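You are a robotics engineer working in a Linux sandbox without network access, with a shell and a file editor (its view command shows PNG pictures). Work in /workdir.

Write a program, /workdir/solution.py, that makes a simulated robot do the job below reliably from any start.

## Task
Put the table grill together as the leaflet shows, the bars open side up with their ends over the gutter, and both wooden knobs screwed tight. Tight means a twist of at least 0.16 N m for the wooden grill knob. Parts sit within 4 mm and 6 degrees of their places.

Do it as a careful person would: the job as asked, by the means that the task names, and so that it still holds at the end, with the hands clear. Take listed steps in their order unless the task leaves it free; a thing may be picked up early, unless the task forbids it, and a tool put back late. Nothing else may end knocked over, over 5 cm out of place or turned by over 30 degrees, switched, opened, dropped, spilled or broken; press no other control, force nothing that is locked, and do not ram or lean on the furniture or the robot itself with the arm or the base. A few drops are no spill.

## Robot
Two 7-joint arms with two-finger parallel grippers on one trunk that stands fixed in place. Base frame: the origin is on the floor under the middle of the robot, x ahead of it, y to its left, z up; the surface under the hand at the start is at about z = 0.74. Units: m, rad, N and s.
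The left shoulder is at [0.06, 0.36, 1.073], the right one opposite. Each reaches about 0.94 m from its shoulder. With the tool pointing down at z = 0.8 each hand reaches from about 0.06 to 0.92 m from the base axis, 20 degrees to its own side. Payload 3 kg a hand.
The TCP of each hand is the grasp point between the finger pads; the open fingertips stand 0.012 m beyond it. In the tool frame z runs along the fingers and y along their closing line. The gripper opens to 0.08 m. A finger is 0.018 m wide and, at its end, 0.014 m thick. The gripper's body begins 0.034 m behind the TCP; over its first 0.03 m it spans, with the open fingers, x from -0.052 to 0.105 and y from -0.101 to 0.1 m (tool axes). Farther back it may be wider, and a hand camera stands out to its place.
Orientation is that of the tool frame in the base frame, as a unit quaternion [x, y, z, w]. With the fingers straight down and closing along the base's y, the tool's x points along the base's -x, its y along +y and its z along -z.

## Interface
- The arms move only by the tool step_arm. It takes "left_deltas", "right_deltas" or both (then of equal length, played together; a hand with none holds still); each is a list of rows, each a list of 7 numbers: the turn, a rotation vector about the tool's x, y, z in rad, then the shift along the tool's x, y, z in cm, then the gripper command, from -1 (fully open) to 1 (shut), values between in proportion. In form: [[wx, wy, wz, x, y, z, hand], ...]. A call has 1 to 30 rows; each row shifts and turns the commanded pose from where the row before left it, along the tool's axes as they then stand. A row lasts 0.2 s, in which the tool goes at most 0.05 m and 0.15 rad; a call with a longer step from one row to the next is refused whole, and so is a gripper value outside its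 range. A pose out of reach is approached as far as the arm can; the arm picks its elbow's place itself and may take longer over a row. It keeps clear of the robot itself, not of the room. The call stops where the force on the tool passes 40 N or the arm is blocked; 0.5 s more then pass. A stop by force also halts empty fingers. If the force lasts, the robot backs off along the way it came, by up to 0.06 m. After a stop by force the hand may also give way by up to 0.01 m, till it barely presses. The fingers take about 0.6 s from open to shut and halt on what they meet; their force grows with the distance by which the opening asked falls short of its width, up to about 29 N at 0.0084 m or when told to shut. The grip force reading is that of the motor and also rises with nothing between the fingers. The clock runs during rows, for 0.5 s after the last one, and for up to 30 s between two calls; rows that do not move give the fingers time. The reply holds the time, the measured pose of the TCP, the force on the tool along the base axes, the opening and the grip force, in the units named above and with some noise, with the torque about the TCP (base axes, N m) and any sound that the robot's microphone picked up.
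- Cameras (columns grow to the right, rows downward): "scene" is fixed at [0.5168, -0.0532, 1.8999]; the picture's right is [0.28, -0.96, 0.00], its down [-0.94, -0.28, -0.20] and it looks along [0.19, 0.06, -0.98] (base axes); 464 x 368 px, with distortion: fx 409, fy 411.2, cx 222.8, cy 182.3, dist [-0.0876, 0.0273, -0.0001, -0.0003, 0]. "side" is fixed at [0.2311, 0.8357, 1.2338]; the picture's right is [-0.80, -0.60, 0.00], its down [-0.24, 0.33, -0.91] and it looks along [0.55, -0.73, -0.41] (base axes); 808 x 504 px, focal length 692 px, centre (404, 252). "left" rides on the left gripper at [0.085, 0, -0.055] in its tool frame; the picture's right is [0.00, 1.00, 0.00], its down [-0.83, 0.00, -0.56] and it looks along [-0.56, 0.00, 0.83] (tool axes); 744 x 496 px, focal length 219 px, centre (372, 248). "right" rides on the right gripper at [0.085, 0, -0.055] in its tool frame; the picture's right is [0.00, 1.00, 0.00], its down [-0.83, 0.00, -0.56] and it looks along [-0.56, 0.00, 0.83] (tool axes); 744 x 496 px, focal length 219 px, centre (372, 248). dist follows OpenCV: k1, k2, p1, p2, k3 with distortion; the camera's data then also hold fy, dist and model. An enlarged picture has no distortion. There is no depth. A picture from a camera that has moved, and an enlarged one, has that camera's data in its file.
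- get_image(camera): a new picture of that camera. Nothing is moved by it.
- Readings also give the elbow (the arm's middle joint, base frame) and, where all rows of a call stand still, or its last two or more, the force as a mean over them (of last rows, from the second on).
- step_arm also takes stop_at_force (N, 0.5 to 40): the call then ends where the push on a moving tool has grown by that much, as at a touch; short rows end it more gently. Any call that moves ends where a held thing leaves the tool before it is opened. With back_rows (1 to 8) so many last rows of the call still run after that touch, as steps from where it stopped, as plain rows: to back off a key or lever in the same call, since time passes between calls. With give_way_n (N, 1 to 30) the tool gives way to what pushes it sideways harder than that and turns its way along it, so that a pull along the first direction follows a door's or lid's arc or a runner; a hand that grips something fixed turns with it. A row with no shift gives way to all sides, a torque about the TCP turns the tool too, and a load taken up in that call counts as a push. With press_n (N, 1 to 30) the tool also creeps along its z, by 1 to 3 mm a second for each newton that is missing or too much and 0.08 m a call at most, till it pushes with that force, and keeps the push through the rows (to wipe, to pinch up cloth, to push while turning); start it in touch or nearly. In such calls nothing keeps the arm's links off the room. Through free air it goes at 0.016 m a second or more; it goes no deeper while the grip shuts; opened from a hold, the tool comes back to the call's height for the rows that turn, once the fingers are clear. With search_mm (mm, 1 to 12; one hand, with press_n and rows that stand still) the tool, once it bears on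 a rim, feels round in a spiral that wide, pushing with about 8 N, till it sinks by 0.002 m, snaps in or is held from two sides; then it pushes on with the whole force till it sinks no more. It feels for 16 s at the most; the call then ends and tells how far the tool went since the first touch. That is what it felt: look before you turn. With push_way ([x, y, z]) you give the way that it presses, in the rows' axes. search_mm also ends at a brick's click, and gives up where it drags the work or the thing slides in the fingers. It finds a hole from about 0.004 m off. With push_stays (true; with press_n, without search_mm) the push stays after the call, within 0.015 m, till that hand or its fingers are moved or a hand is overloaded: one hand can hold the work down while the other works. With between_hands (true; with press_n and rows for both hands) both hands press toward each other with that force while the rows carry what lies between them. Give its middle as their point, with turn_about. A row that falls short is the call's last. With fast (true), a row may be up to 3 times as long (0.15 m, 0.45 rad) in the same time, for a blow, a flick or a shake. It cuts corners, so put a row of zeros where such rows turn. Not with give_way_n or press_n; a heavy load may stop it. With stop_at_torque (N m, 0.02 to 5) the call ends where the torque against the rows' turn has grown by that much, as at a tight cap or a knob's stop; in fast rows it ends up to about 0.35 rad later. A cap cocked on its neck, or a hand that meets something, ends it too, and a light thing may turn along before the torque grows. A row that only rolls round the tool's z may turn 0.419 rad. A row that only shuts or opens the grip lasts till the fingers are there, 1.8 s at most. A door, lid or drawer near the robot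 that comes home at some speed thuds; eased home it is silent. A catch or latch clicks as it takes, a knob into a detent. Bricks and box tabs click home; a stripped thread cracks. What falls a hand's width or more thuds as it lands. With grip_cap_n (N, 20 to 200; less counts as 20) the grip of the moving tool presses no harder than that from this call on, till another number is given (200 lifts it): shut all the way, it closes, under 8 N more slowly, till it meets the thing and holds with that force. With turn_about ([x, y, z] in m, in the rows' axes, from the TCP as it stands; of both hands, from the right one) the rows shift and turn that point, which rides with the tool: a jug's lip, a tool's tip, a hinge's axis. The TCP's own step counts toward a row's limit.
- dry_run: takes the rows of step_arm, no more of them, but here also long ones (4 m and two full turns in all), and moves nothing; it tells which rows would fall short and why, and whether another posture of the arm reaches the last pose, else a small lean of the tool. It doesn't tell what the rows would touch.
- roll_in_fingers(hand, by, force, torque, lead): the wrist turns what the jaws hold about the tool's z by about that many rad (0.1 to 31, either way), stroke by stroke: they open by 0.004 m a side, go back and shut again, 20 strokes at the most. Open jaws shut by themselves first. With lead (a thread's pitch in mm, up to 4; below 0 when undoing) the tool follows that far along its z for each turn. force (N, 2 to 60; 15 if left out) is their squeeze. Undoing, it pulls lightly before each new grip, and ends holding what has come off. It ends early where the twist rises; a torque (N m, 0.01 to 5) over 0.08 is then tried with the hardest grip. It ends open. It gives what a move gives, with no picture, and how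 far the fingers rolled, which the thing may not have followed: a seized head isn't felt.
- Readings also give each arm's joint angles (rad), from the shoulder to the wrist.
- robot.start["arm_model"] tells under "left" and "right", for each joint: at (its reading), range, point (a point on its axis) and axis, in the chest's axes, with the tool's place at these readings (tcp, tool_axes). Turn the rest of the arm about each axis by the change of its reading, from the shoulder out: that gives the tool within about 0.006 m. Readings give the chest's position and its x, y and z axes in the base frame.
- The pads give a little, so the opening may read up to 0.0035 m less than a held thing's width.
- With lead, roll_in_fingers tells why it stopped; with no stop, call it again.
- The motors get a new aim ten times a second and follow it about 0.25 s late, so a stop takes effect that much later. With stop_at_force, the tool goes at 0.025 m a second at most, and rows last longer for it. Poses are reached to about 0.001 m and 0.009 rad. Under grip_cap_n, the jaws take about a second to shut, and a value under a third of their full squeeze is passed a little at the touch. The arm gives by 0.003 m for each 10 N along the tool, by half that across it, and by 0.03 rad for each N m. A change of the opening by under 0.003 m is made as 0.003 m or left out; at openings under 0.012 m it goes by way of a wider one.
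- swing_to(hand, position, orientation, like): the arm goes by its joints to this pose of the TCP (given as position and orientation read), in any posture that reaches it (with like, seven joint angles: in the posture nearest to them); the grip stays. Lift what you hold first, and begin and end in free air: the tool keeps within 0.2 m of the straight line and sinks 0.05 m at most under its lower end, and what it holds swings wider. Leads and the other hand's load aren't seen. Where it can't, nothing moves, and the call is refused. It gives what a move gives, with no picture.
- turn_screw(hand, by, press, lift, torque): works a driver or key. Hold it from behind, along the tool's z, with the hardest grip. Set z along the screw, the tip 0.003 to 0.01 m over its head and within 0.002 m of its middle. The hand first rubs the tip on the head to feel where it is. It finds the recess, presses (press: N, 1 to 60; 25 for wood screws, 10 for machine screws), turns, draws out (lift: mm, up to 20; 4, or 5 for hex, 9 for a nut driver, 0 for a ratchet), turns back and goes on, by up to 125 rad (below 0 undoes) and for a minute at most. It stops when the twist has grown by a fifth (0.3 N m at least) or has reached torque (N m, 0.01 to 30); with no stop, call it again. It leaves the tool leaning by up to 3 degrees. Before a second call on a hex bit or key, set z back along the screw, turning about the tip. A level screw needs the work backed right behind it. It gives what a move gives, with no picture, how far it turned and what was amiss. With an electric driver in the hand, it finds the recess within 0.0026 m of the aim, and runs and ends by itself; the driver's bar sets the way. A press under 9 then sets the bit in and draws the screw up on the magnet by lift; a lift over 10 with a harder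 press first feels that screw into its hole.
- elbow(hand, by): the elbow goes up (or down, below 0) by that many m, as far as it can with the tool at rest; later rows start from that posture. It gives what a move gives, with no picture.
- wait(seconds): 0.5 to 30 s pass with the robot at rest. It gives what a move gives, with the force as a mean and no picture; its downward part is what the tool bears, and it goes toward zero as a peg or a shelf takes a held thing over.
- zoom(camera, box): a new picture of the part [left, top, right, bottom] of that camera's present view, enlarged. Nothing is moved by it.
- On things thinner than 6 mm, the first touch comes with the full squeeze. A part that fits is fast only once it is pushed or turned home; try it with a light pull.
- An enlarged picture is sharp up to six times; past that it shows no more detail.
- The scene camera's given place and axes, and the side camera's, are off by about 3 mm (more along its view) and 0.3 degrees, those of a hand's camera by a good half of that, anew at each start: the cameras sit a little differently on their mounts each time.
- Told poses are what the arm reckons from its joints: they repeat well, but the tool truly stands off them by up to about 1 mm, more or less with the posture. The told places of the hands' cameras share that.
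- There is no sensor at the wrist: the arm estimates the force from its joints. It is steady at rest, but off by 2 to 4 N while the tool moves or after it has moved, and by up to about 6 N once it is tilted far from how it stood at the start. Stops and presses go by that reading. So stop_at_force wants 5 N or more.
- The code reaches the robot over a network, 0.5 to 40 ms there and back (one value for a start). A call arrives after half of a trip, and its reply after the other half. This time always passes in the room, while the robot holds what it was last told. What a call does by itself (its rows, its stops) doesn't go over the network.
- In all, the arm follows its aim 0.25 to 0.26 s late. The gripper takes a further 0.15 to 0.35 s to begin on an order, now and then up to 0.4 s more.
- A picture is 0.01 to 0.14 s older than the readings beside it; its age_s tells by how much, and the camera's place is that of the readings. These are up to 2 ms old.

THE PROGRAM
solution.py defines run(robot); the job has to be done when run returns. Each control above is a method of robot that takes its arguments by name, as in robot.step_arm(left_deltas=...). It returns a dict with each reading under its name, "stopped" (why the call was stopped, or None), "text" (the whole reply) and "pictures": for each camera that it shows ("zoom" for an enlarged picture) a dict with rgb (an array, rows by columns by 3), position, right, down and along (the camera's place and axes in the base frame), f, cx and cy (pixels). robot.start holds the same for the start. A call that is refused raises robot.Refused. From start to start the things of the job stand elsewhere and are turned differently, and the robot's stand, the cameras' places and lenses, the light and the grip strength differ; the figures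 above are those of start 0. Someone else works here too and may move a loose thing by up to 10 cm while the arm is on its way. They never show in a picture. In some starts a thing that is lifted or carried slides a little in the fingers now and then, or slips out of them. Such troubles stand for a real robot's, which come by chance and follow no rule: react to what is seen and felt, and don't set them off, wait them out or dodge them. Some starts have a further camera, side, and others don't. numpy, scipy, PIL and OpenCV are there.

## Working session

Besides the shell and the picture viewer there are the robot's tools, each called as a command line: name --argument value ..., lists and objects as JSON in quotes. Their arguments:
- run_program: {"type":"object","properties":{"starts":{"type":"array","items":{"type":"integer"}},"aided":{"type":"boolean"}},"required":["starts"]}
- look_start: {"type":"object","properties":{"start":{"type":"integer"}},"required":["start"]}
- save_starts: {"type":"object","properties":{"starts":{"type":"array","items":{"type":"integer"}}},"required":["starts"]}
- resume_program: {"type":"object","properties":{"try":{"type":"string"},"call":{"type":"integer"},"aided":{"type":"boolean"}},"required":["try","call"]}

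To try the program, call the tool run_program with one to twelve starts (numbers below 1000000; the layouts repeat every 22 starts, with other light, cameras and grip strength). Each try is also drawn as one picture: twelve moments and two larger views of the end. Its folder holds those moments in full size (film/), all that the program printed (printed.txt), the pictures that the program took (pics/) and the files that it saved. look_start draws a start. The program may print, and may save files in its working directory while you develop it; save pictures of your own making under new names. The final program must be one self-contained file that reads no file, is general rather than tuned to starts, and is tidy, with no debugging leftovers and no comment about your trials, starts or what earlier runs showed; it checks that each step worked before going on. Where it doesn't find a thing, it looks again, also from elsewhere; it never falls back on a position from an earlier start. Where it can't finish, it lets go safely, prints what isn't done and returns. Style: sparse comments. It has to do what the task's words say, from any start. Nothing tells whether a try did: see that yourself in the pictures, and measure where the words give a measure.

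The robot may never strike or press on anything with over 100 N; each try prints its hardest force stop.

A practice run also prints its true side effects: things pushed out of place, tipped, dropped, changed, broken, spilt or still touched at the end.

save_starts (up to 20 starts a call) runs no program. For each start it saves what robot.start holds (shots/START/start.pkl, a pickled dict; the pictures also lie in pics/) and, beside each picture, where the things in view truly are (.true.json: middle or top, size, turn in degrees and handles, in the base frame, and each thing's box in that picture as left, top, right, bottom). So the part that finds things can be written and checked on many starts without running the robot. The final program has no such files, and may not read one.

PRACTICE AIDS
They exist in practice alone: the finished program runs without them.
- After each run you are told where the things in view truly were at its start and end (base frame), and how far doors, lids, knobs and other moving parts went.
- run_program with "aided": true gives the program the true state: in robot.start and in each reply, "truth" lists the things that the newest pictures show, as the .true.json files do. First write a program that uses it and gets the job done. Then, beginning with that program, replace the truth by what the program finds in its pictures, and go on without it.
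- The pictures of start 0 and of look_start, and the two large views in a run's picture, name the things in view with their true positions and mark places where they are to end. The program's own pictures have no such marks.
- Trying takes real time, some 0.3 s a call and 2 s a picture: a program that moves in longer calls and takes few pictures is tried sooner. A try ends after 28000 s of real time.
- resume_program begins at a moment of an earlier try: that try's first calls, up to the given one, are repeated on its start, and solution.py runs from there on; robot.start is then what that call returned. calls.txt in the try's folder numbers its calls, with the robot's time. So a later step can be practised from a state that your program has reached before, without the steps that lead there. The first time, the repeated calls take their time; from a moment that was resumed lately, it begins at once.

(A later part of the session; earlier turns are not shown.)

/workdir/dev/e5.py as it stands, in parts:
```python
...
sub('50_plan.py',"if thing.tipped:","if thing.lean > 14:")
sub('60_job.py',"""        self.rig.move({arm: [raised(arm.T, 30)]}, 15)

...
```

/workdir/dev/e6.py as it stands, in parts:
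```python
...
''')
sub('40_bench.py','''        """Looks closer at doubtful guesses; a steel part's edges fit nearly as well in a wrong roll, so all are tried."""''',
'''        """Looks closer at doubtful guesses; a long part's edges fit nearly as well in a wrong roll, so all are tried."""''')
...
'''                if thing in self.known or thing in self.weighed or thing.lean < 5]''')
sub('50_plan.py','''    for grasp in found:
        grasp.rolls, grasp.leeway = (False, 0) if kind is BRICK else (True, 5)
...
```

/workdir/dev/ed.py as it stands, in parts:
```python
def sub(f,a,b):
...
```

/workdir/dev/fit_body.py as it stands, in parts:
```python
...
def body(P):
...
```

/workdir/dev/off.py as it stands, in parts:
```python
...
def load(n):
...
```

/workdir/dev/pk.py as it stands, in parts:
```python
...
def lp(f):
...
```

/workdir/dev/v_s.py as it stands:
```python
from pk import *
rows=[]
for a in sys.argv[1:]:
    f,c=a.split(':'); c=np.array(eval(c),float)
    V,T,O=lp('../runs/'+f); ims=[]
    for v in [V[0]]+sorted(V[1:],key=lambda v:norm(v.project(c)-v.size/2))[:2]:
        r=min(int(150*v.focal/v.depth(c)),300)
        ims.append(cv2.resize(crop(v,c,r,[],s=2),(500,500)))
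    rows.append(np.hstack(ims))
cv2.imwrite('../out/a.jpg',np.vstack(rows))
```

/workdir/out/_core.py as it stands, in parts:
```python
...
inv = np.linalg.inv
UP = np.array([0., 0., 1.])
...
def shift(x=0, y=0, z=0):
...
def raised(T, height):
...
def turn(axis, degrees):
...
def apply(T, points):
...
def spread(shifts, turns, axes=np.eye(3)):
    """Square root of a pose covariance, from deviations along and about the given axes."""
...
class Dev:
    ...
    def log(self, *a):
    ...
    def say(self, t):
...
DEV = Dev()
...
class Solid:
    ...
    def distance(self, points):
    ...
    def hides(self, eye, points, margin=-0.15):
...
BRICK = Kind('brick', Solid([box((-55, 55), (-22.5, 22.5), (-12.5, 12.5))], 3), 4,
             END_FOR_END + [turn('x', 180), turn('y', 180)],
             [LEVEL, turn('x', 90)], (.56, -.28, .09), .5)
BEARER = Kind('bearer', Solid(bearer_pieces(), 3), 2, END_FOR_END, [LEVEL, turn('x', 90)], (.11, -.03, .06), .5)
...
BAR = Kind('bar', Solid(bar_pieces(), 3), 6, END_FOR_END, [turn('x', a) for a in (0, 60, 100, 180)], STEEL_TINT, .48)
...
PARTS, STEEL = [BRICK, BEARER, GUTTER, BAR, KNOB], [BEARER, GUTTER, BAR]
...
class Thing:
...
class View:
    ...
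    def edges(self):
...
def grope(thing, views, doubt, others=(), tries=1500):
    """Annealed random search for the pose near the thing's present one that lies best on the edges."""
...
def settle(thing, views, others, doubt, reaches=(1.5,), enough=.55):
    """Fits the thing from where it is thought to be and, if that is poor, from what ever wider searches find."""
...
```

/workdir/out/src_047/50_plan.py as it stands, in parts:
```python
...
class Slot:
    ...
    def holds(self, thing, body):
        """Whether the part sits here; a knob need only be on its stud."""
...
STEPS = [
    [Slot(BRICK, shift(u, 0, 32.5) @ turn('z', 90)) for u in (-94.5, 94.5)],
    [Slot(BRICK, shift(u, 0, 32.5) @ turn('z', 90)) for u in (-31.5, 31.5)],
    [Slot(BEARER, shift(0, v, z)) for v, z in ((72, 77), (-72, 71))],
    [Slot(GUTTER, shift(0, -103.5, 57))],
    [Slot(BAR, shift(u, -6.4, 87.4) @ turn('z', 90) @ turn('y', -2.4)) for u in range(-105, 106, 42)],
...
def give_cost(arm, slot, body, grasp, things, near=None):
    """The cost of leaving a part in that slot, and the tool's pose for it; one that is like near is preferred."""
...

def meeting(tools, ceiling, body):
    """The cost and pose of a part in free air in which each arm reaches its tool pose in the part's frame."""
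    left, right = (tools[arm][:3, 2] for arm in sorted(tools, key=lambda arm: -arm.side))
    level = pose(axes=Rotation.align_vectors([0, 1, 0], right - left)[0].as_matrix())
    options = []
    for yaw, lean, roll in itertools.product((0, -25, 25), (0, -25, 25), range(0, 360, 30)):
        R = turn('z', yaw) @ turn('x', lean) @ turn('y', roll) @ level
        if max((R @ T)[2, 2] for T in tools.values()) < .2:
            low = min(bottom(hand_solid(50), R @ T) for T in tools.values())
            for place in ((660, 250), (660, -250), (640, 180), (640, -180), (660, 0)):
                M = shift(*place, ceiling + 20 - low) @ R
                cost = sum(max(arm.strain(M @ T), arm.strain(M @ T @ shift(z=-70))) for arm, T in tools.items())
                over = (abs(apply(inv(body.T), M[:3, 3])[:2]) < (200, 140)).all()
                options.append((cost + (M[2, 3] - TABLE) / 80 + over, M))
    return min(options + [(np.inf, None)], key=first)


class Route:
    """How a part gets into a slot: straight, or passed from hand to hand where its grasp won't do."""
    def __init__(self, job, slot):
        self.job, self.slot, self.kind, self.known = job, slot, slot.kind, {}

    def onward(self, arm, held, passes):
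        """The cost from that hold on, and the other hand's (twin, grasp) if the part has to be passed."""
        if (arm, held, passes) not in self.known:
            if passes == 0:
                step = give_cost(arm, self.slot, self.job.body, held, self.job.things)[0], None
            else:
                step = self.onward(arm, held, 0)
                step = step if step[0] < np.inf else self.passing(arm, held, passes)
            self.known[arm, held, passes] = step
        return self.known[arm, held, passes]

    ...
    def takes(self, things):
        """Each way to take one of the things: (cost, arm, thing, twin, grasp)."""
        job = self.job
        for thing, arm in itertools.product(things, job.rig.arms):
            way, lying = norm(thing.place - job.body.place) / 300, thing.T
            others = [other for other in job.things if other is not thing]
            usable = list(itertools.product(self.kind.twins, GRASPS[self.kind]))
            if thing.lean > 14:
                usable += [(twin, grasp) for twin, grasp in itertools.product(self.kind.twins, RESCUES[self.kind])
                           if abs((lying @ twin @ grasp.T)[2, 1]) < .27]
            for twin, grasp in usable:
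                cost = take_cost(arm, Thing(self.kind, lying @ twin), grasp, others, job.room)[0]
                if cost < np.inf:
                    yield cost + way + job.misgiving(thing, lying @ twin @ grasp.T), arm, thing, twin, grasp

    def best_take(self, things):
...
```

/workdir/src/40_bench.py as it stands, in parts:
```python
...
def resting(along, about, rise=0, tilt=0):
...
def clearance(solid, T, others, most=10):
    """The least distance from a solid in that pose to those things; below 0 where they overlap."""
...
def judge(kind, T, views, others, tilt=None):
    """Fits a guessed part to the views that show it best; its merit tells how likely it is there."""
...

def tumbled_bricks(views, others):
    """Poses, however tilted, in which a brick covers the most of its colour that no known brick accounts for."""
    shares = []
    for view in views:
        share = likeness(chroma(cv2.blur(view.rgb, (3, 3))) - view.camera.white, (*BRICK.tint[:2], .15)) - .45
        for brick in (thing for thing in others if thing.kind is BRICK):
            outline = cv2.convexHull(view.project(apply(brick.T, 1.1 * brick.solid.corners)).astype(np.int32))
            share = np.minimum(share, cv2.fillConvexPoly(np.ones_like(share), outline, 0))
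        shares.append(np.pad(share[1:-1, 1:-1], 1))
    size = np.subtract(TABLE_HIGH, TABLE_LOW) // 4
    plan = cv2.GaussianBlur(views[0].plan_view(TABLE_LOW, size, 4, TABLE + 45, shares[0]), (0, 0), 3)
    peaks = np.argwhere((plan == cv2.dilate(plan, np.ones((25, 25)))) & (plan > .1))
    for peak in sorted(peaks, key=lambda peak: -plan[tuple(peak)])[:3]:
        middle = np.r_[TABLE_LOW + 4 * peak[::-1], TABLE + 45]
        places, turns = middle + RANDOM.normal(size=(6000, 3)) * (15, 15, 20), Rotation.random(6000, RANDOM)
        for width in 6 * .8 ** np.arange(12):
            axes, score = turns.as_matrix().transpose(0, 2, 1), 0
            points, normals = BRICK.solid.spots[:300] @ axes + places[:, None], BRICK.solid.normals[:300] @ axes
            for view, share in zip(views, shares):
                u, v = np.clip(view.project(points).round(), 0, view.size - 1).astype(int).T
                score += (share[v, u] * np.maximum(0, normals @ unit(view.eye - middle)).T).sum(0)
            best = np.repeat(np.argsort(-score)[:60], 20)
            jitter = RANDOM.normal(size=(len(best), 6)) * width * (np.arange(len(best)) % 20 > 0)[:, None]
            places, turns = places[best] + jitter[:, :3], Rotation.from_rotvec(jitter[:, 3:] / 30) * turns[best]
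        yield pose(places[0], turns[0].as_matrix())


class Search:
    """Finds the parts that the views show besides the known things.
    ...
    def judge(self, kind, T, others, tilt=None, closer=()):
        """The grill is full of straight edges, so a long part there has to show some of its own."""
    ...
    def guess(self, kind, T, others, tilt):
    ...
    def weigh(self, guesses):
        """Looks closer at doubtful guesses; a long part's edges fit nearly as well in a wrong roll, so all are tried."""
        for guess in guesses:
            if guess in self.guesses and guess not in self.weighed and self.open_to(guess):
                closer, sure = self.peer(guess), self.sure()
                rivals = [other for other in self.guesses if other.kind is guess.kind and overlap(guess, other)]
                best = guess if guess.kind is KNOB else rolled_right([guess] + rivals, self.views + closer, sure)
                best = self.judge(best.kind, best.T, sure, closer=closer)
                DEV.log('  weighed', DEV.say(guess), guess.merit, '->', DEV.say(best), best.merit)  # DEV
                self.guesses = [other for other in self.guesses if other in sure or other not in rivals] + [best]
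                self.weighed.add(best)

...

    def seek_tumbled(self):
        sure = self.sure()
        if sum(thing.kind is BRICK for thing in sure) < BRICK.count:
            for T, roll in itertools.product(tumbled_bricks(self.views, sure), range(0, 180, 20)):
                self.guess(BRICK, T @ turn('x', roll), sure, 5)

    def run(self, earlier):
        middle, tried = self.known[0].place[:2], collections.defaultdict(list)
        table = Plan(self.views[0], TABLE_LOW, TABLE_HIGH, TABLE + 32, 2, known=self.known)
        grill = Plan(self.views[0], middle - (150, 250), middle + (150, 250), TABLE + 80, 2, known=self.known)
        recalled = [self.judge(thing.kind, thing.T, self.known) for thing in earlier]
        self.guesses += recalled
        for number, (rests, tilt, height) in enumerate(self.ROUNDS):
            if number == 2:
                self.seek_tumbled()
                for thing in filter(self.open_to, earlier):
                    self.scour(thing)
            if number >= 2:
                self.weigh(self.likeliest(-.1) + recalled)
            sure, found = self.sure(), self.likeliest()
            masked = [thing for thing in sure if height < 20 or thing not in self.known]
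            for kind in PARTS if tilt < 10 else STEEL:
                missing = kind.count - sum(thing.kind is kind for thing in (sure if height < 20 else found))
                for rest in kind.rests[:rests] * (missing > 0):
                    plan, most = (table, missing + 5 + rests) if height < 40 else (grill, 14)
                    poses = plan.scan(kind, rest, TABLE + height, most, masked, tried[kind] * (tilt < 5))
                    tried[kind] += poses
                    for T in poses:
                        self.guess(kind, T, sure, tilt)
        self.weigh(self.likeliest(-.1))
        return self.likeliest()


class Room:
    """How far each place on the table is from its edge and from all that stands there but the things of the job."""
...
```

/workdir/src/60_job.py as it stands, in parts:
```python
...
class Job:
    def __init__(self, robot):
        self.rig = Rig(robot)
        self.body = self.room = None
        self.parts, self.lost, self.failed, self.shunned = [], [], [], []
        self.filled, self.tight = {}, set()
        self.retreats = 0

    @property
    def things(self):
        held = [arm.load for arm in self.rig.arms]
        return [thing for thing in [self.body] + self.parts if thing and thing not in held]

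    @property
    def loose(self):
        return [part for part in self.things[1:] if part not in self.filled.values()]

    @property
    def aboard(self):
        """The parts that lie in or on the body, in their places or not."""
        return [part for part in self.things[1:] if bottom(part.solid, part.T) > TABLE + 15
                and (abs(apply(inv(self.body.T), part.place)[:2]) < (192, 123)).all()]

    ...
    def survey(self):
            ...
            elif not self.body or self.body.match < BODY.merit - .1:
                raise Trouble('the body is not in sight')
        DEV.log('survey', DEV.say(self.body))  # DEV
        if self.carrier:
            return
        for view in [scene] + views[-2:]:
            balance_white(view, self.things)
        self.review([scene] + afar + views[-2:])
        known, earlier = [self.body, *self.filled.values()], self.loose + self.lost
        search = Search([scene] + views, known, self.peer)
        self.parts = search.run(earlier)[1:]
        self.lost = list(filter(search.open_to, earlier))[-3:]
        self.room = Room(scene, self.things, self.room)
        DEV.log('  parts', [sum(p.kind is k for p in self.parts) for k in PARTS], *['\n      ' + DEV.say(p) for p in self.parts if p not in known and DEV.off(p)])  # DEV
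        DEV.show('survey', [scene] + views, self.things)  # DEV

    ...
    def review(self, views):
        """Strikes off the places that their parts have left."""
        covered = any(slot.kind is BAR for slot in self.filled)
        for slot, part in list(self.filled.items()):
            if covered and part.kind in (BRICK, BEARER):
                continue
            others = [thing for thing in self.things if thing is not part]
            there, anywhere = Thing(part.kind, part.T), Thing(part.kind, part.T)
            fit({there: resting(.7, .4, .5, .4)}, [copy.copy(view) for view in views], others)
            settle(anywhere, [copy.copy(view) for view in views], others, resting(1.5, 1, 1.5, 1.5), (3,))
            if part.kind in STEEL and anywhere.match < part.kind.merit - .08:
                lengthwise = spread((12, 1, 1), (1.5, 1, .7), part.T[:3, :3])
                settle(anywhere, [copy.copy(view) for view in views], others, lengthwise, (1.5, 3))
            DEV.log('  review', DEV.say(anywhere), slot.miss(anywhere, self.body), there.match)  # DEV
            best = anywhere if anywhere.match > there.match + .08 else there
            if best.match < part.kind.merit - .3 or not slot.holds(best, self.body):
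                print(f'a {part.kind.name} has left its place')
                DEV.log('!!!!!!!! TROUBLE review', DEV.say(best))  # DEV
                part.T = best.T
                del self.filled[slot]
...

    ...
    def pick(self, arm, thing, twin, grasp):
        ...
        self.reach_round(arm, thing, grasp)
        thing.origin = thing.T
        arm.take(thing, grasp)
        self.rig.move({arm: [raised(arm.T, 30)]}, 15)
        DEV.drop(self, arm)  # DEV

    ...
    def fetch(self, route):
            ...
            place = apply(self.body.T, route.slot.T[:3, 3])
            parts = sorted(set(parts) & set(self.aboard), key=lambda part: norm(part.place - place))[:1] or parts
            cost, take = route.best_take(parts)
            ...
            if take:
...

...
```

```bash
cd /workdir/dev; python3 - <<'E'
from ed import sub
sub('40_bench.py','''def tumbled_bricks(views, others):''','''def slid_right(thing, views, others):
    """That long part's pose, shifted along its length to where its ends lie best on the edges."""
    slid = Thing(thing.kind, thing.T)
    grope(slid, views, spread((35, 1, 1), (1, .5, .5), thing.T[:3, :3]), others, 3000)
    return slid.T


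def tumbled_bricks(views, others):''')
sub('40_bench.py','''                best = self.judge(best.kind, best.T, sure, closer=closer)
''','''                poses = [best.T] + [slid_right(best, self.views + closer, sure)] * (best.kind in STEEL)
                best = max((self.judge(best.kind, T, sure, closer=closer) for T in poses), key=lambda thing: thing.merit)
''')
sub('40_bench.py','''    def seek_tumbled(self):
        sure = self.sure()
        if sum(thing.kind is BRICK for thing in sure) < BRICK.count:
            for T, roll in itertools.product(tumbled_bricks(self.views, sure), range(0, 180, 20)):
                self.guess(BRICK, T @ turn('x', roll), sure, 5)
''','''    def seek_fallen(self):
        """A brick may have tumbled any way, and a bar may lie anywhere along its notches."""
        sure = self.sure()
        if sum(thing.kind is BRICK for thing in sure) < BRICK.count:
            for T, roll in itertools.product(tumbled_bricks(self.views, sure), range(0, 180, 20)):
                self.guess(BRICK, T @ turn('x', roll), sure, 5)
        if any(thing.kind is BEARER for thing in self.known):
            for bar in filter(self.open_to, [Thing(BAR, self.known[0].T @ slot.T) for slot in STEPS[-2]]):
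                self.guess(BAR, slid_right(bar, self.views, sure), sure, 0)
''')
sub('40_bench.py','self.seek_tumbled()','self.seek_fallen()')
sub('50_plan.py','''def meeting(tools, ceiling, body):''','''def way_out(thing, fixed):
    """The shift along its length that brings a part out from under those things; None if there is none."""
    def covered(T):
        for other in fixed:
            above, points = apply(inv(other.T), T[:3, 3] + 5000 * UP), apply(inv(other.T) @ T, thing.solid.points)
            under = points[other.solid.hides(above, points, -.3)]
            if len(under) and other.solid.distance(under).max() > 1.5:
                return True

    along, room = thing.T[:3, 0], clearance(thing.solid, thing.T, fixed, 0)
    for length in sorted(range(-96, 97, 12), key=abs):
        move = along * (length + 8 * np.sign(length))
        if move[2] > -3 and not covered(shift(*along * length) @ thing.T):
            if all(clearance(thing.solid, shift(*share * move) @ thing.T, fixed) > room - 1 for share in (.5, 1)):
                return move


def meeting(tools, ceiling, body):''')
sub('50_plan.py','''        self.job, self.slot, self.kind, self.known = job, slot, slot.kind, {}
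''','''        self.job, self.slot, self.kind, self.known = job, slot, slot.kind, {}
''')
sub('50_plan.py','''                step = give_cost(arm, self.slot, self.job.body, held, self.job.things)[0], None
''','''                strays = self.job.strays(self.kind)
                others = [thing for thing in self.job.things if thing not in strays]
                step = give_cost(arm, self.slot, self.job.body, held, others)[0], None
''')
sub('50_plan.py','''        job = self.job
        for thing, arm in itertools.product(things, job.rig.arms):
''','''        job = self.job
        things = [thing for thing in things if way_out(thing, job.assembly) is not None]
        for thing, arm in itertools.product(things, job.rig.arms):
''')
sub('60_job.py','''    @property
    def loose(self):
''','''    @property
    def assembly(self):
        return [self.body, *self.filled.values()]

    @property
    def loose(self):
''')
sub('60_job.py','''    @property
    def ceiling(self):
''','''    def strays(self, kind):
        return [part for part in self.aboard if part.kind is kind and part not in self.assembly]

    @property
    def ceiling(self):
''')
sub('60_job.py','''        known, earlier = [self.body, *self.filled.values()], self.loose + self.lost
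''','''        known, earlier = self.assembly, self.loose + self.lost
''')
sub('60_job.py','''sorted(set(parts) & set(self.aboard), key=''','''sorted(self.strays(route.kind), key=''')
sub('60_job.py','''        thing.origin = thing.T
        arm.take(thing, grasp)
        self.rig.move({arm: [raised(arm.T, 30)]}, 15)
''','''        thing.origin, move = thing.T, way_out(thing, self.assembly)
        arm.take(thing, grasp)
        DEV.log('  way out', move)  # DEV
        if move is not None and move.any():
            self.rig.move({arm: [shift(*move) @ arm.T]}, 8)
        self.rig.move({arm: [raised(arm.T, 30)]}, 15)
''')
sub('60_job.py','''            if covered and part.kind in (BRICK, BEARER):
                continue
''','''            if covered and part.kind is BRICK:
                continue
''')
sub('60_job.py','''            settle(anywhere, [copy.copy(view) for view in views], others, resting(1.5, 1, 1.5, 1.5), (3,))
''','''            if covered and part.kind is BEARER and there.match > BEARER.merit - .3:
                continue
            settle(anywhere, [copy.copy(view) for view in views], others, resting(1.5, 1, 1.5, 1.5), (3,))
''')
E
cat > t_out.py <<'E'
from pk import *
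DEV.quiet=True; DEV.log=lambda *a: '-v' in sys.argv and print('   ',*map(DEV.fmt,a))
class R:
    def __init__(s,n): s.start=pickle.load(open(f'../shots/{n}/start.pkl','rb'))
for f in [a for a in sys.argv[1:] if a[0]!='-']:
    V,T,O=lp('../runs/'+f); t0=time.time(); job=Job(R(0)); job.body=T[0]; job.parts=T[1:]
    for step in STEPS:
        for s in step:
            for t in T[1:]:
                if s.kind is t.kind and s.holds(t,T[0]): job.filled[s]=t
    if '-s' in sys.argv: job.parts=Search(V,job.assembly,lambda t:[]).run(())[1:]
    job.room=Room(V[0],job.things)
    print(f,'%.0fs'%(time.time()-t0),[sum(p.kind is k for p in job.parts) for k in PARTS])
    for p in job.loose:
        t0=time.time(); w=way_out(p,job.assembly); dt=time.time()-t0
        if p in job.aboard or w is None or w.any():
            slot=sorted([s for s in job.undone if s.kind is p.kind],key=lambda slot: apply(job.body.T, slot.T[:3, 3])[1])[0]
            c,take=Route(job,slot).best_take([p])
            print('   ',DEV.say(p),'way',w,'%.2fs'%dt,'cost %.1f'%c,take and take[0].name,flush=True)
E
python3 t_out.py 049_start178/d330_survey.pkl 049_start180/d584_survey.pkl $(cd ../runs; ls 049_start17[679]/d*survey.pkl) > ../out/n1.txt 2>&1 & python3 t_out.py -s 049_start181/d577_survey.pkl 035_start132/d509_survey.pkl 049_start180/d552_survey.pkl > ../out/n2.txt 2>&1; wait; cat ../out/n1.txt ../out/n2.txt
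```

```text
049_start178/d330_survey.pkl 1s [4, 2, 1, 6, 2]
    bar [642.57  58.68 811.02] yaw 170.1 pitch -19.9 roll -3.1 m 0.00 err[-0.43  0.68  1.02] 20 way [29.65 -5.19 10.87] 0.03s cost 1.6 left
049_start180/d584_survey.pkl 1s [4, 2, 1, 6, 2]
    bar [636.74 -32.67 837.64] yaw -0.0 pitch 2.4 roll -0.1 m 0.00 err[ 0.74 -0.67 -0.36] 2 way [ 0. -0.  0.] 0.01s cost 1.3 right
049_start176/d034_survey.pkl 1s [4, 2, 1, 6, 2]
049_start176/d077_survey.pkl 1s [4, 2, 1, 6, 2]
049_start176/d161_survey.pkl 1s [4, 2, 1, 6, 2]
049_start176/d368_survey.pkl 1s [4, 2, 1, 6, 2]
    bar [668.42   9.95 818.15] yaw 0.8 pitch 16.8 roll -2.5 m 0.00 err[ 0.42 -0.05  0.15] 17 way [0. 0. 0.] 0.01s cost 1.6 right
049_start176/d479_survey.pkl 1s [4, 2, 1, 6, 2]
    bar [692.29 118.66 823.69] yaw 43.8 pitch 18.6 roll -15.6 m 0.00 err[ 0.29 -0.34 -0.31] 19 way [0. 0. 0.] 0.02s cost 2.8 right
049_start176/d567_survey.pkl 1s [4, 2, 1, 6, 2]
049_start176/d623_survey.pkl 1s [4, 2, 1, 6, 2]
    bar [651.8  136.15 828.95] yaw 179.9 pitch -2.6 roll 0.6 m 0.00 err[0.8  0.15 0.95] 3 way [-0.  0. -0.] 0.02s cost 1.3 left
049_start176/d706_survey.pkl 1s [4, 2, 1, 6, 2]
    bar [693.87 234.31 746.53] yaw -179.7 pitch -0.1 roll -35.7 m 0.00 err[ 0.87  0.31 -0.47] 0 way [80.    0.41  0.08] 0.06s cost inf None
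049_start176/d744_survey.pkl 1s [4, 2, 1, 6, 2]
    bar [751.83 233.43 746.64] yaw 0.3 pitch 0.0 roll 36.6 m 0.00 err[ 0.83  0.43 -0.36] 0 way [20.    0.1   0.01] 0.02s cost 5.2 left
049_start176/d812_survey.pkl 1s [4, 2, 1, 6, 2]
049_start176/d953_survey.pkl 1s [4, 2, 1, 6, 2]
049_start177/d044_survey.pkl 1s [4, 2, 1, 6, 2]
049_start177/d1021_survey.pkl 1s [4, 2, 1, 6, 2]
049_start177/d103_survey.pkl 1s [4, 2, 1, 6, 2]
049_start177/d1057_survey.pkl 1s [4, 2, 1, 6, 2]
049_start177/d1116_survey.pkl 1s [4, 2, 1, 6, 2]
    bar [666.42 125.97 828.06] yaw 1.8 pitch 2.7 roll -0.4 m 0.00 err[ 0.42 -0.03  0.06] 3 way [0. 0. 0.] 0.02s cost 1.3 left
049_start177/d1173_survey.pkl 1s [4, 2, 1, 6, 2]
049_start177/d1293_survey.pkl 1s [4, 2, 1, 6, 2]
049_start177/d370_survey.pkl 1s [4, 2, 1, 6, 2]
049_start177/d467_survey.pkl 1s [4, 2, 1, 6, 2]
049_start177/d556_survey.pkl 1s [4, 2, 1, 6, 2]
    bar [671.46   8.15 833.63] yaw 8.0 pitch 6.0 roll -1.4 m 0.00 err[ 0.46 -0.85  0.63] 6 way [0. 0. 0.] 0.01s cost 1.3 right
049_start177/d665_survey.pkl 1s [4, 2, 1, 6, 2]
    bar [688.49 146.33 850.16] yaw -0.3 pitch -0.8 roll -3.1 m 0.00 err[-2.51  2.33 12.16] 1 way [ 0. -0. -0.] 0.02s cost 1.6 left
049_start177/d710_survey.pkl 1s [4, 2, 1, 6, 2]
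    bar [691.5  143.99 838.97] yaw 0.0 pitch 2.4 roll 1.3 m 0.00 err[ 0.5  -0.01  0.97] 2 way [0. 0. 0.] 0.01s cost 1.4 left
049_start177/d770_survey.pkl 1s [4, 2, 1, 6, 2]
049_start177/d806_survey.pkl 1s [4, 2, 1, 6, 2]
049_start177/d842_survey.pkl 1s [4, 2, 1, 6, 2]
049_start177/d876_survey.pkl 1s [4, 2, 1, 6, 2]
049_start177/d913_survey.pkl 1s [4, 2, 1, 6, 2]
049_start177/d951_survey.pkl 1s [4, 2, 1, 6, 2]
049_start177/d987_survey.pkl 1s [4, 2, 1, 6, 2]
049_start179/d030_survey.pkl 1s [4, 2, 1, 6, 2]
049_start179/d071_survey.pkl 1s [4, 2, 1, 6, 2]
049_start179/d113_survey.pkl 1s [4, 2, 1, 6, 2]
049_start179/d377_survey.pkl 1s [4, 2, 1, 6, 2]
    bar [691.86 -49.3  821.75] yaw -1.1 pitch 17.5 roll 1.4 m 0.00 err[ 0.86 -0.3  -0.25] 18 way [ 0. -0.  0.] 0.01s cost 1.3 right
049_start179/d423_survey.pkl 1s [4, 2, 1, 6, 2]
    bar [691.83 -51.66 821.62] yaw -176.8 pitch -17.4 roll -2.0 m 0.00 err[ 0.83 -0.66 -0.38] 17 way [-0. -0. -0.] 0.02s cost 1.3 right
049_start179/d510_survey.pkl 1s [4, 2, 1, 6, 2]
    bar [658.7  -68.26 829.06] yaw 16.3 pitch 2.6 roll 0.0 m 0.00 err[ 0.7  -0.26  0.06] 3 way [0. 0. 0.] 0.01s cost 1.0 right
049_start179/d646_survey.pkl 1s [4, 2, 1, 6, 2]
    bar [734.74 131.2  746.56] yaw 5.2 pitch 0.2 roll 37.2 m 0.00 err[ 0.74  0.2  -0.44] 0 way [91.62  8.39  0.34] 0.09s cost inf None
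049_start179/d750_survey.pkl 1s [4, 2, 1, 6, 2]
049_start179/d873_survey.pkl 1s [4, 2, 1, 6, 2]
049_start181/d577_survey.pkl 49s [4, 2, 1, 6, 2]
    bar [664.56  53.62 829.38] yaw -0.3 pitch 2.4 roll 0.2 m 0.37 err[-3.44  0.62  0.38] 2 way [ 0. -0.  0.] 0.02s cost 1.3 left
035_start132/d509_survey.pkl 76s [4, 2, 1, 6, 2]
    bar [668.62  81.31 817.27] yaw 52.1 pitch 14.0 roll -18.1 m 0.50 err[0.62 0.31 0.27] 15 way [26.22 33.7  10.61] 0.05s cost 3.3 left
049_start180/d552_survey.pkl 76s [4, 2, 1, 6, 2]
    bar [636.8  -32.86 837.63] yaw -0.0 pitch 2.5 roll -0.5 m 0.51 err[ 0.8  -0.86 -0.37] 2 way [ 0. -0.  0.] 0.01s cost 1.3 right
```

```bash
cd /workdir/runs; grep -A30 "DROP bar at \[725.8" 049_start179/log.txt | grep -v "swung\|review" | cut -c1-220; echo;  sed -n '/fingers did not get round/,/DROP bar at \[665/p' 049_start177/log.txt | grep -v "swung\|review\|  body\|held\|survey body" | cut -c1-220 | head -70; cd ../dev; python3 v_s.py 049_start181/d577_survey.pkl:668,53,829 049_start179/d646_survey.pkl:734,131,746
```

```text
[613 1031s] !!!!!!!! TROUBLE DROP bar at [725.8 211.6 864.5]
[644 1058s] survey body [651.5 -28.8 740. ] yaw -89.5 pitch 0.0 roll 0.1 m 0.43 err[ 1.  -0.1 -0. ] 1
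[646 1058s]   weighed bar [734.5 128.8 750. ] yaw 5.6 pitch 0.5 roll 56.8 m 0.37 err[ 0.5 -2.2  3. ] 1 0.52 -> bar [734.7 131.2 746.6] yaw 5.2 pitch 0.2 roll 37.2 m 0.53 err[ 0.7  0.2 -0.4] 0 0.66
[646 1058s]   parts (4 2 1 6 2)
[646 1058s] == fill bar [-63.   -6.4  87.4]
[646 1058s] plan 2.88 left [809.8 351.2 766.2] [-0.  10.9 13.6] [ 0.  0. -1.]
[651 1106s]   seen bar [810.  351.  766.4] yaw 4.2 pitch 0.1 roll 0.5 m 0.61 err[ 2.  -0.   0.4] 0
[653 1108s]   seen bar [810.2 350.6 766.8] yaw 4.2 pitch -0.1 roll 0.5 m 0.64 err[ 2.2 -0.4  0.8] 0
[656 1112s]   down 0.38 [-0.3  0.1  0.4] [ 1.1 -1.1  0.5] 8.90
[657 1114s]   shut 2.60 29.30 [ 1.1 -1.3  0. ]
[663 1120s]    body [651.8 -28.5 740.1] yaw -89.5 pitch -0.0 roll 0.1 m 0.39 err[1.3 0.2 0.1] 1
[663 1120s]   held bar [643.5  35.  862. ] yaw 0.6 pitch 2.6 roll 0.3 m 0.55 err[0.5 0.  1. ] 3 slid [ 0.7  0.5 -0.1 -0.4 -0.2 -0.2]
[665 1128s]    ! step_arm stopped in row 23 (left hand): the force on the tool changed by as much as was asked | 
[665 1128s]   lowered (0 0) 1.53 [-1.  -0.8  1.5] [ 1.1 -0.7  1.6]
[668 1128s]    body [651.9 -28.4 740.2] yaw -89.5 pitch -0.1 roll 0.1 m 0.38 err[1.4 0.3 0.2] 1
[668 1128s]   held bar [643.8  33.5 828.6] yaw 0.3 pitch 2.4 roll -1.3 m 0.53 err[ 0.8 -0.5  0.6] 2 slid [ 0.1 -0.1  0.3  0.9 -0.  -0.1]
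[668 1128s]   before 0.10
[673 1132s]    body [651.8 -28.5 740.4] yaw -89.5 pitch -0.1 roll 0.1 m 0.37 err[1.3 0.1 0.4] 1
[673 1132s]   left bar [643.8  33.  828.2] yaw 0.5 pitch 2.5 roll -2.3 m 0.52 err[0.8 0.  0.2] 3 miss (1.62 1.16) [-0.9 -1.3  0.3]
[673 1132s] == fill bar [-105.    -6.4   87.4]
[673 1132s] shove inf inf None
[673 1132s] body way ((651 -28 -89) (620 -110 -90)) ([-141.5   42.    78. ] [162.  -0.  63.])

[675 1358s] !!!!!!!! TROUBLE the fingers did not get round the bar
[708 1383s]   weighed bar [862.9 100.9 747.4] yaw -91.7 pitch -0.1 roll -36.4 m 0.40 err[ 0.9 -0.1  0.4] 0 0.55 -> bar [863.2 100.7 745.9] yaw -92.0 pitch 0.3 roll -37.5 m 0.41 err[ 1.2 -0.3 -1.1] 0 0.56
[710 1383s]   weighed bar [690.1 145.9 845.9] yaw -0.6 pitch -1.4 roll -3.7 m 0.30 err[-0.9  1.9  7.9] 2 0.45 -> bar [691.5 144.  839. ] yaw 0.0 pitch 2.4 roll 1.3 m 0.58 err[ 0.5 -0.   1. ] 2 0.73
[710 1383s]   parts (4 2 1 6 2)
[710 1383s] == fill bar [-63.   -6.4  87.4]
[710 1383s] plan 1.42 left [691.5 144.  839. ] [-0.  10.9 13.6] [ 0.  0. -1.]
[715 1435s]   seen bar [691.1 144.9 838.9] yaw -0.0 pitch 2.0 roll 0.9 m 0.54 err[0.1 0.9 0.9] 2
[717 1437s]   seen bar [691.6 145.5 842.3] yaw -0.2 pitch 0.1 roll -1.6 m 0.46 err[0.6 1.5 4.3] 0
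[719 1441s]   down -0.44 [ 0.3  0.5 -0.5] [-0.9  1.   0.2] 7.10
[720 1442s]   shut 2.20 42.70 [-2.2  1.2 -0.3]
[728 1453s]   lowered (0 0) 1.27 [ 0.4 -0.6  1.3] [-1.3  1.6  1.8]
[731 1453s]   before -0.47
[736 1457s]   left bar [664.7  83.6 828.3] yaw 0.2 pitch 2.5 roll -2.9 m 0.38 err[0.7 1.6 0.3] 2 miss (0.68 1.46) [ 0.5 -0.3  0.4]
[736 1457s] == fill bar [-105.    -6.4   87.4]
[736 1457s] shove inf 15.46 (left [  0.9  -0.    0.5  -0.   -1.    0.    0.5  -0.   -0.9 865.  100.7 775. ] [ 2.3 65.   0. ])
[770 1498s]   weighed bar [863.  101.2 747.5] yaw -91.9 pitch 0.2 roll -37.1 m 0.38 err[1.  0.2 0.5] 0 0.53 -> bar [863.3 100.8 745.9] yaw -92.1 pitch 0.4 roll -37.4 m 0.42 err[ 1.3 -0.2 -1.1] 0 0.57
[770 1498s]   parts (4 2 1 6 2)
[770 1498s] shove inf 15.46 (left [  0.9  -0.    0.5  -0.   -1.    0.    0.5  -0.   -0.9 865.1 100.8 775. ] [ 2.4 65.   0. ])
[806 1577s]   weighed bar [863.2 101.  747.2] yaw -92.0 pitch 0.3 roll -37.0 m 0.40 err[ 1.2 -0.   0.2] 0 0.55 -> bar [863.3 100.6 745.9] yaw -92.1 pitch 0.4 roll -37.7 m 0.42 err[ 1.3 -0.4 -1.1] 0 0.57
[806 1577s]   parts (4 2 1 6 2)
[806 1577s] shove inf 15.51 (left [  0.9  -0.    0.5  -0.   -1.    0.    0.5  -0.   -0.9 865.1 100.6 775.1] [ 2.4 65.   0. ])
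[842 1653s]   weighed bar [863.7 100.5 746.3] yaw -92.0 pitch 0.3 roll -36.9 m 0.41 err[ 1.7 -0.5 -0.7] 0 0.56 -> bar [863.5 100.5 745.7] yaw -92.2 pitch 0.5 roll -37.5 m 0.43 err[ 1.5 -0.5 -1.3] 1 0.58
[842 1653s]   parts (4 2 1 6 2)
[842 1653s] !!!!!!!! TROUBLE no bar can be taken
[876 1716s]   weighed bar [862.7 101.1 748. ] yaw -91.7 pitch -0.1 roll -37.2 m 0.40 err[0.7 0.1 1. ] 0 0.55 -> bar [863.4 100.6 745.9] yaw -92.1 pitch 0.5 roll -37.9 m 0.42 err[ 1.4 -0.4 -1.1] 0 0.57
[876 1716s]   parts (4 2 1 6 2)
[876 1716s] == fill bar [-105.    -6.4   87.4]
[876 1716s] shove inf 20.02 (left [  0.7   0.4   0.5   0.5  -0.9   0.    0.4   0.3  -0.9 864.6 149.9 775.1] [-68.1  73.2   0. ])
[882 1769s]    ! step_arm stopped in row 22 (left hand): the force on the tool changed by as much as was asked | 
[883 1774s]    ! step_arm stopped in row 22 (left hand): the force on the tool changed by as much as was asked | 
[883 1774s]   shoved [-68.1  73.2   0. ] [-2.9  2.3 -0.8]
[913 1797s]   weighed bar [861.6 106.3 745. ] yaw 86.1 pitch -0.6 roll -40.5 m 0.41 err[ 2.6  0.3 -2. ] 1 0.56 -> bar [859.9 107.1 748.7] yaw 86.0 pitch -0.2 roll -37.3 m 0.41 err[0.9 1.1 1.7] 0 0.56
[913 1797s]   parts (4 2 1 6 2)
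[913 1797s] shove inf 14.04 (left [  0.9  -0.    0.5  -0.   -1.    0.    0.5  -0.   -0.9 861.7 107.1 777.7] [ 2.4 34.9  0. ])
[920 1860s]   shoved [ 2.4 34.9  0. ] [ 0.2 -1.4  7.1]
[951 1885s]   weighed bar [863.8 136.5 744.3] yaw -94.4 pitch 1.2 roll 43.9 m 0.42 err[ 2.8 -0.5 -2.7] 1 0.57 -> bar [861.5 137.2 748.8] yaw -94.1 pitch 0.2 roll 36.8 m 0.43 err[0.5 0.2 1.8] 0 0.58
[951 1885s]   parts (4 2 1 6 2)
[951 1885s] shove inf 11.15 (left [ -0.8   0.5  -0.3   0.5   0.9   0.    0.2  -0.1  -1.  866.4 134.4 776.9] [ 1.1 15.   0. ])
[956 1938s]    ! step_arm stopped in row 24 (left hand): the force on the tool changed by as much as was asked | 
[957 1940s]   shoved [ 1.1 15.   0. ] [ 0.4 -1.8  5. ]
[987 1963s]   weighed bar [863.1 151.2 745.7] yaw 86.3 pitch -0.6 roll -36.6 m 0.45 err[ 2.1  0.2 -1.3] 1 0.60 -> bar [862.3 151.3 748.6] yaw 86.0 pitch -0.1 roll -37.8 m 0.44 err[1.3 0.3 1.6] 0 0.59
[987 1963s]   parts (4 2 1 6 2)
[987 1963s] !!!!!!!! TROUBLE no bar can be taken
[1021 2026s]   weighed bar [863.5 151.1 744.7] yaw 86.2 pitch -0.8 roll -34.5 m 0.44 err[ 2.5  0.1 -2.3] 1 0.59 -> bar [862.1 151.4 748.7] yaw 86.0 pitch -0.1 roll -36.0 m 0.42 err[1.1 0.4 1.7] 0 0.57
[1021 2026s]   parts (4 2 1 6 2)
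[1021 2026s] == fill bar [-105.    -6.4   87.4]
[1021 2026s] shove inf 10.81 (left [ -0.8   0.5  -0.3   0.5   0.9   0.    0.2  -0.1  -1.  867.  148.6 776.7] [ 1. 15.  0.])
[1026 2078s]    ! step_arm stopped in row 23 (left hand): the force on the tool changed by as much as was asked | 
[1027 2079s]   shoved [ 1. 15.  0.] [-1.3 -1.6  4.7]
[1057 2103s]   weighed bar [861.5 163.3 743.4] yaw 84.9 pitch -2.1 roll 79.6 m 0.43 err[-0.5  0.3 -3.6] 2 0.58 -> bar [863.3 162.9 748.6] yaw 86.1 pitch -0.1 roll -38.3 m 0.46 err[ 1.3 -0.1  1.6] 0 0.61
[1057 2103s]   parts (4 2 1 6 2)
[1057 2103s] plan 9.35 left [863.3 162.9 748.6] [-4.9 13.5 10.7] [ 0.4 -0.4 -0.8]
[1062 2146s]   seen bar [862.6 164.8 746.3] yaw -93.8 pitch -0.8 roll 35.8 m 0.56 err[ 0.6  1.8 -0.7] 1
[1064 2147s]   seen bar [862.6 164.8 746.6] yaw -93.8 pitch -0.2 roll 36.0 m 0.55 err[ 0.6  1.8 -0.4] 0
[1066 2151s]   down 1.68 [-0.1 -0.3  1.7] [0.  0.5 3.1] 10.70
[1067 2152s]   shut 4.70 42.90 [-0.2  0.1  2.5]
[1069 2153s]    dry left hand would fall short: row 9, 10, 11, 12, 13, 14, 15, 16, 17, 18, 19, 20, 21, 22, 23 (row 9: the arm is stretched; short by 0.008 m and 0.244 rad; another posture of the arm reaches the last pose
[1075 2166s] !!!!!!!! TROUBLE DROP bar at [665.9 128.5 866.2]
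```

View /workdir/out/a.jpg

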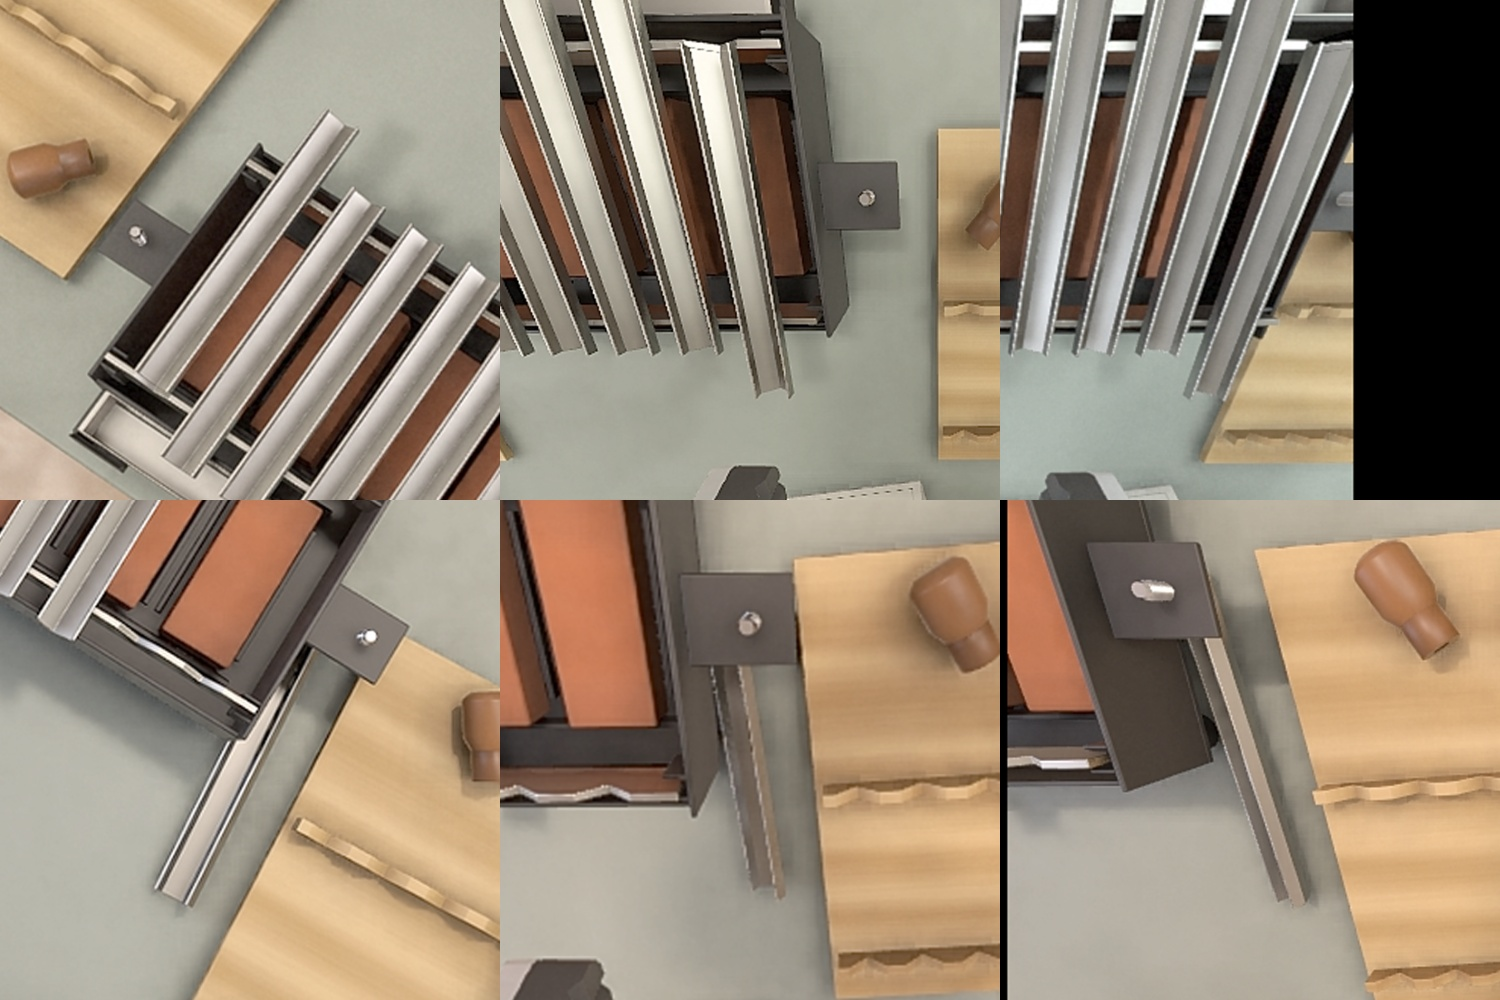

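```bash
cd /workdir; ls; ls out | tail -20; wc -l dev/src/* 2>/dev/null || ls dev; tail -5 solution.py
```

```text
__pycache__
dev
out
pics
runs
shots
solution.py
src
start0
m2.png
m7.png
m9.png
n1.txt
n2.txt
p_bar.png
p_bar2.png
p_bearer.png
p_gutter.png
p_gutter2.png
p_knob.png
src_018
src_022
src_024
src_025
src_029
src_034
src_036
src_047
summ.txt
build.py
core.py
e1.py
e2.py
e3.py
e4.py
e5.py
e6.py
ed.py
ext.py
first.json
fit_body.py
fit_body2.py
fit_gut.py
fit_pad.py
fit_parts.py
fitgeo.py
geo0.py
l_tip.py
m.jpg
m.png
m038.png
m044.png
m045.png
mont.py
o1.txt
o2.txt
off.py
off2.py
pk.py
probe_lib.py
r_set.sh
room.png
stat.py
summ.py
summ2.py
sv.py
t.py
t1.py
t2.py
t_ab.py
t_b.py
t_br.py
t_c.py
t_cov.py
t_d.py
t_e.py
t_f.py
t_find.py
t_flip.py
t_flip2.py
t_g.py
t_knob.py
t_knob2.py
t_knob3.py
t_len.py
t_loo.py
t_nov.py
t_out.py
t_plan.py
t_plan2.py
t_resc.py
t_rest.py
t_rev.py
t_roll.py
t_sc.py
t_sl.py
t_station.py
t_tr.py
t_w.py
t_why.py
tail_resume.py
tail_stop.py
tipped.json
tri.py
trk.py
trk2.py
v_s.py
            DEV.log('!!!!!!!! TROUBLE', trouble)  # DEV
            isinstance(trouble, Trouble) or DEV.log('!!!!!!!! CRASH', __import__('traceback').format_exc())  # DEV
            setbacks[len(job.undone)] += 1
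    job.give_up()
DEV.late, DEV.late_kinds, DEV.late_from = .45, [BAR], .45
```

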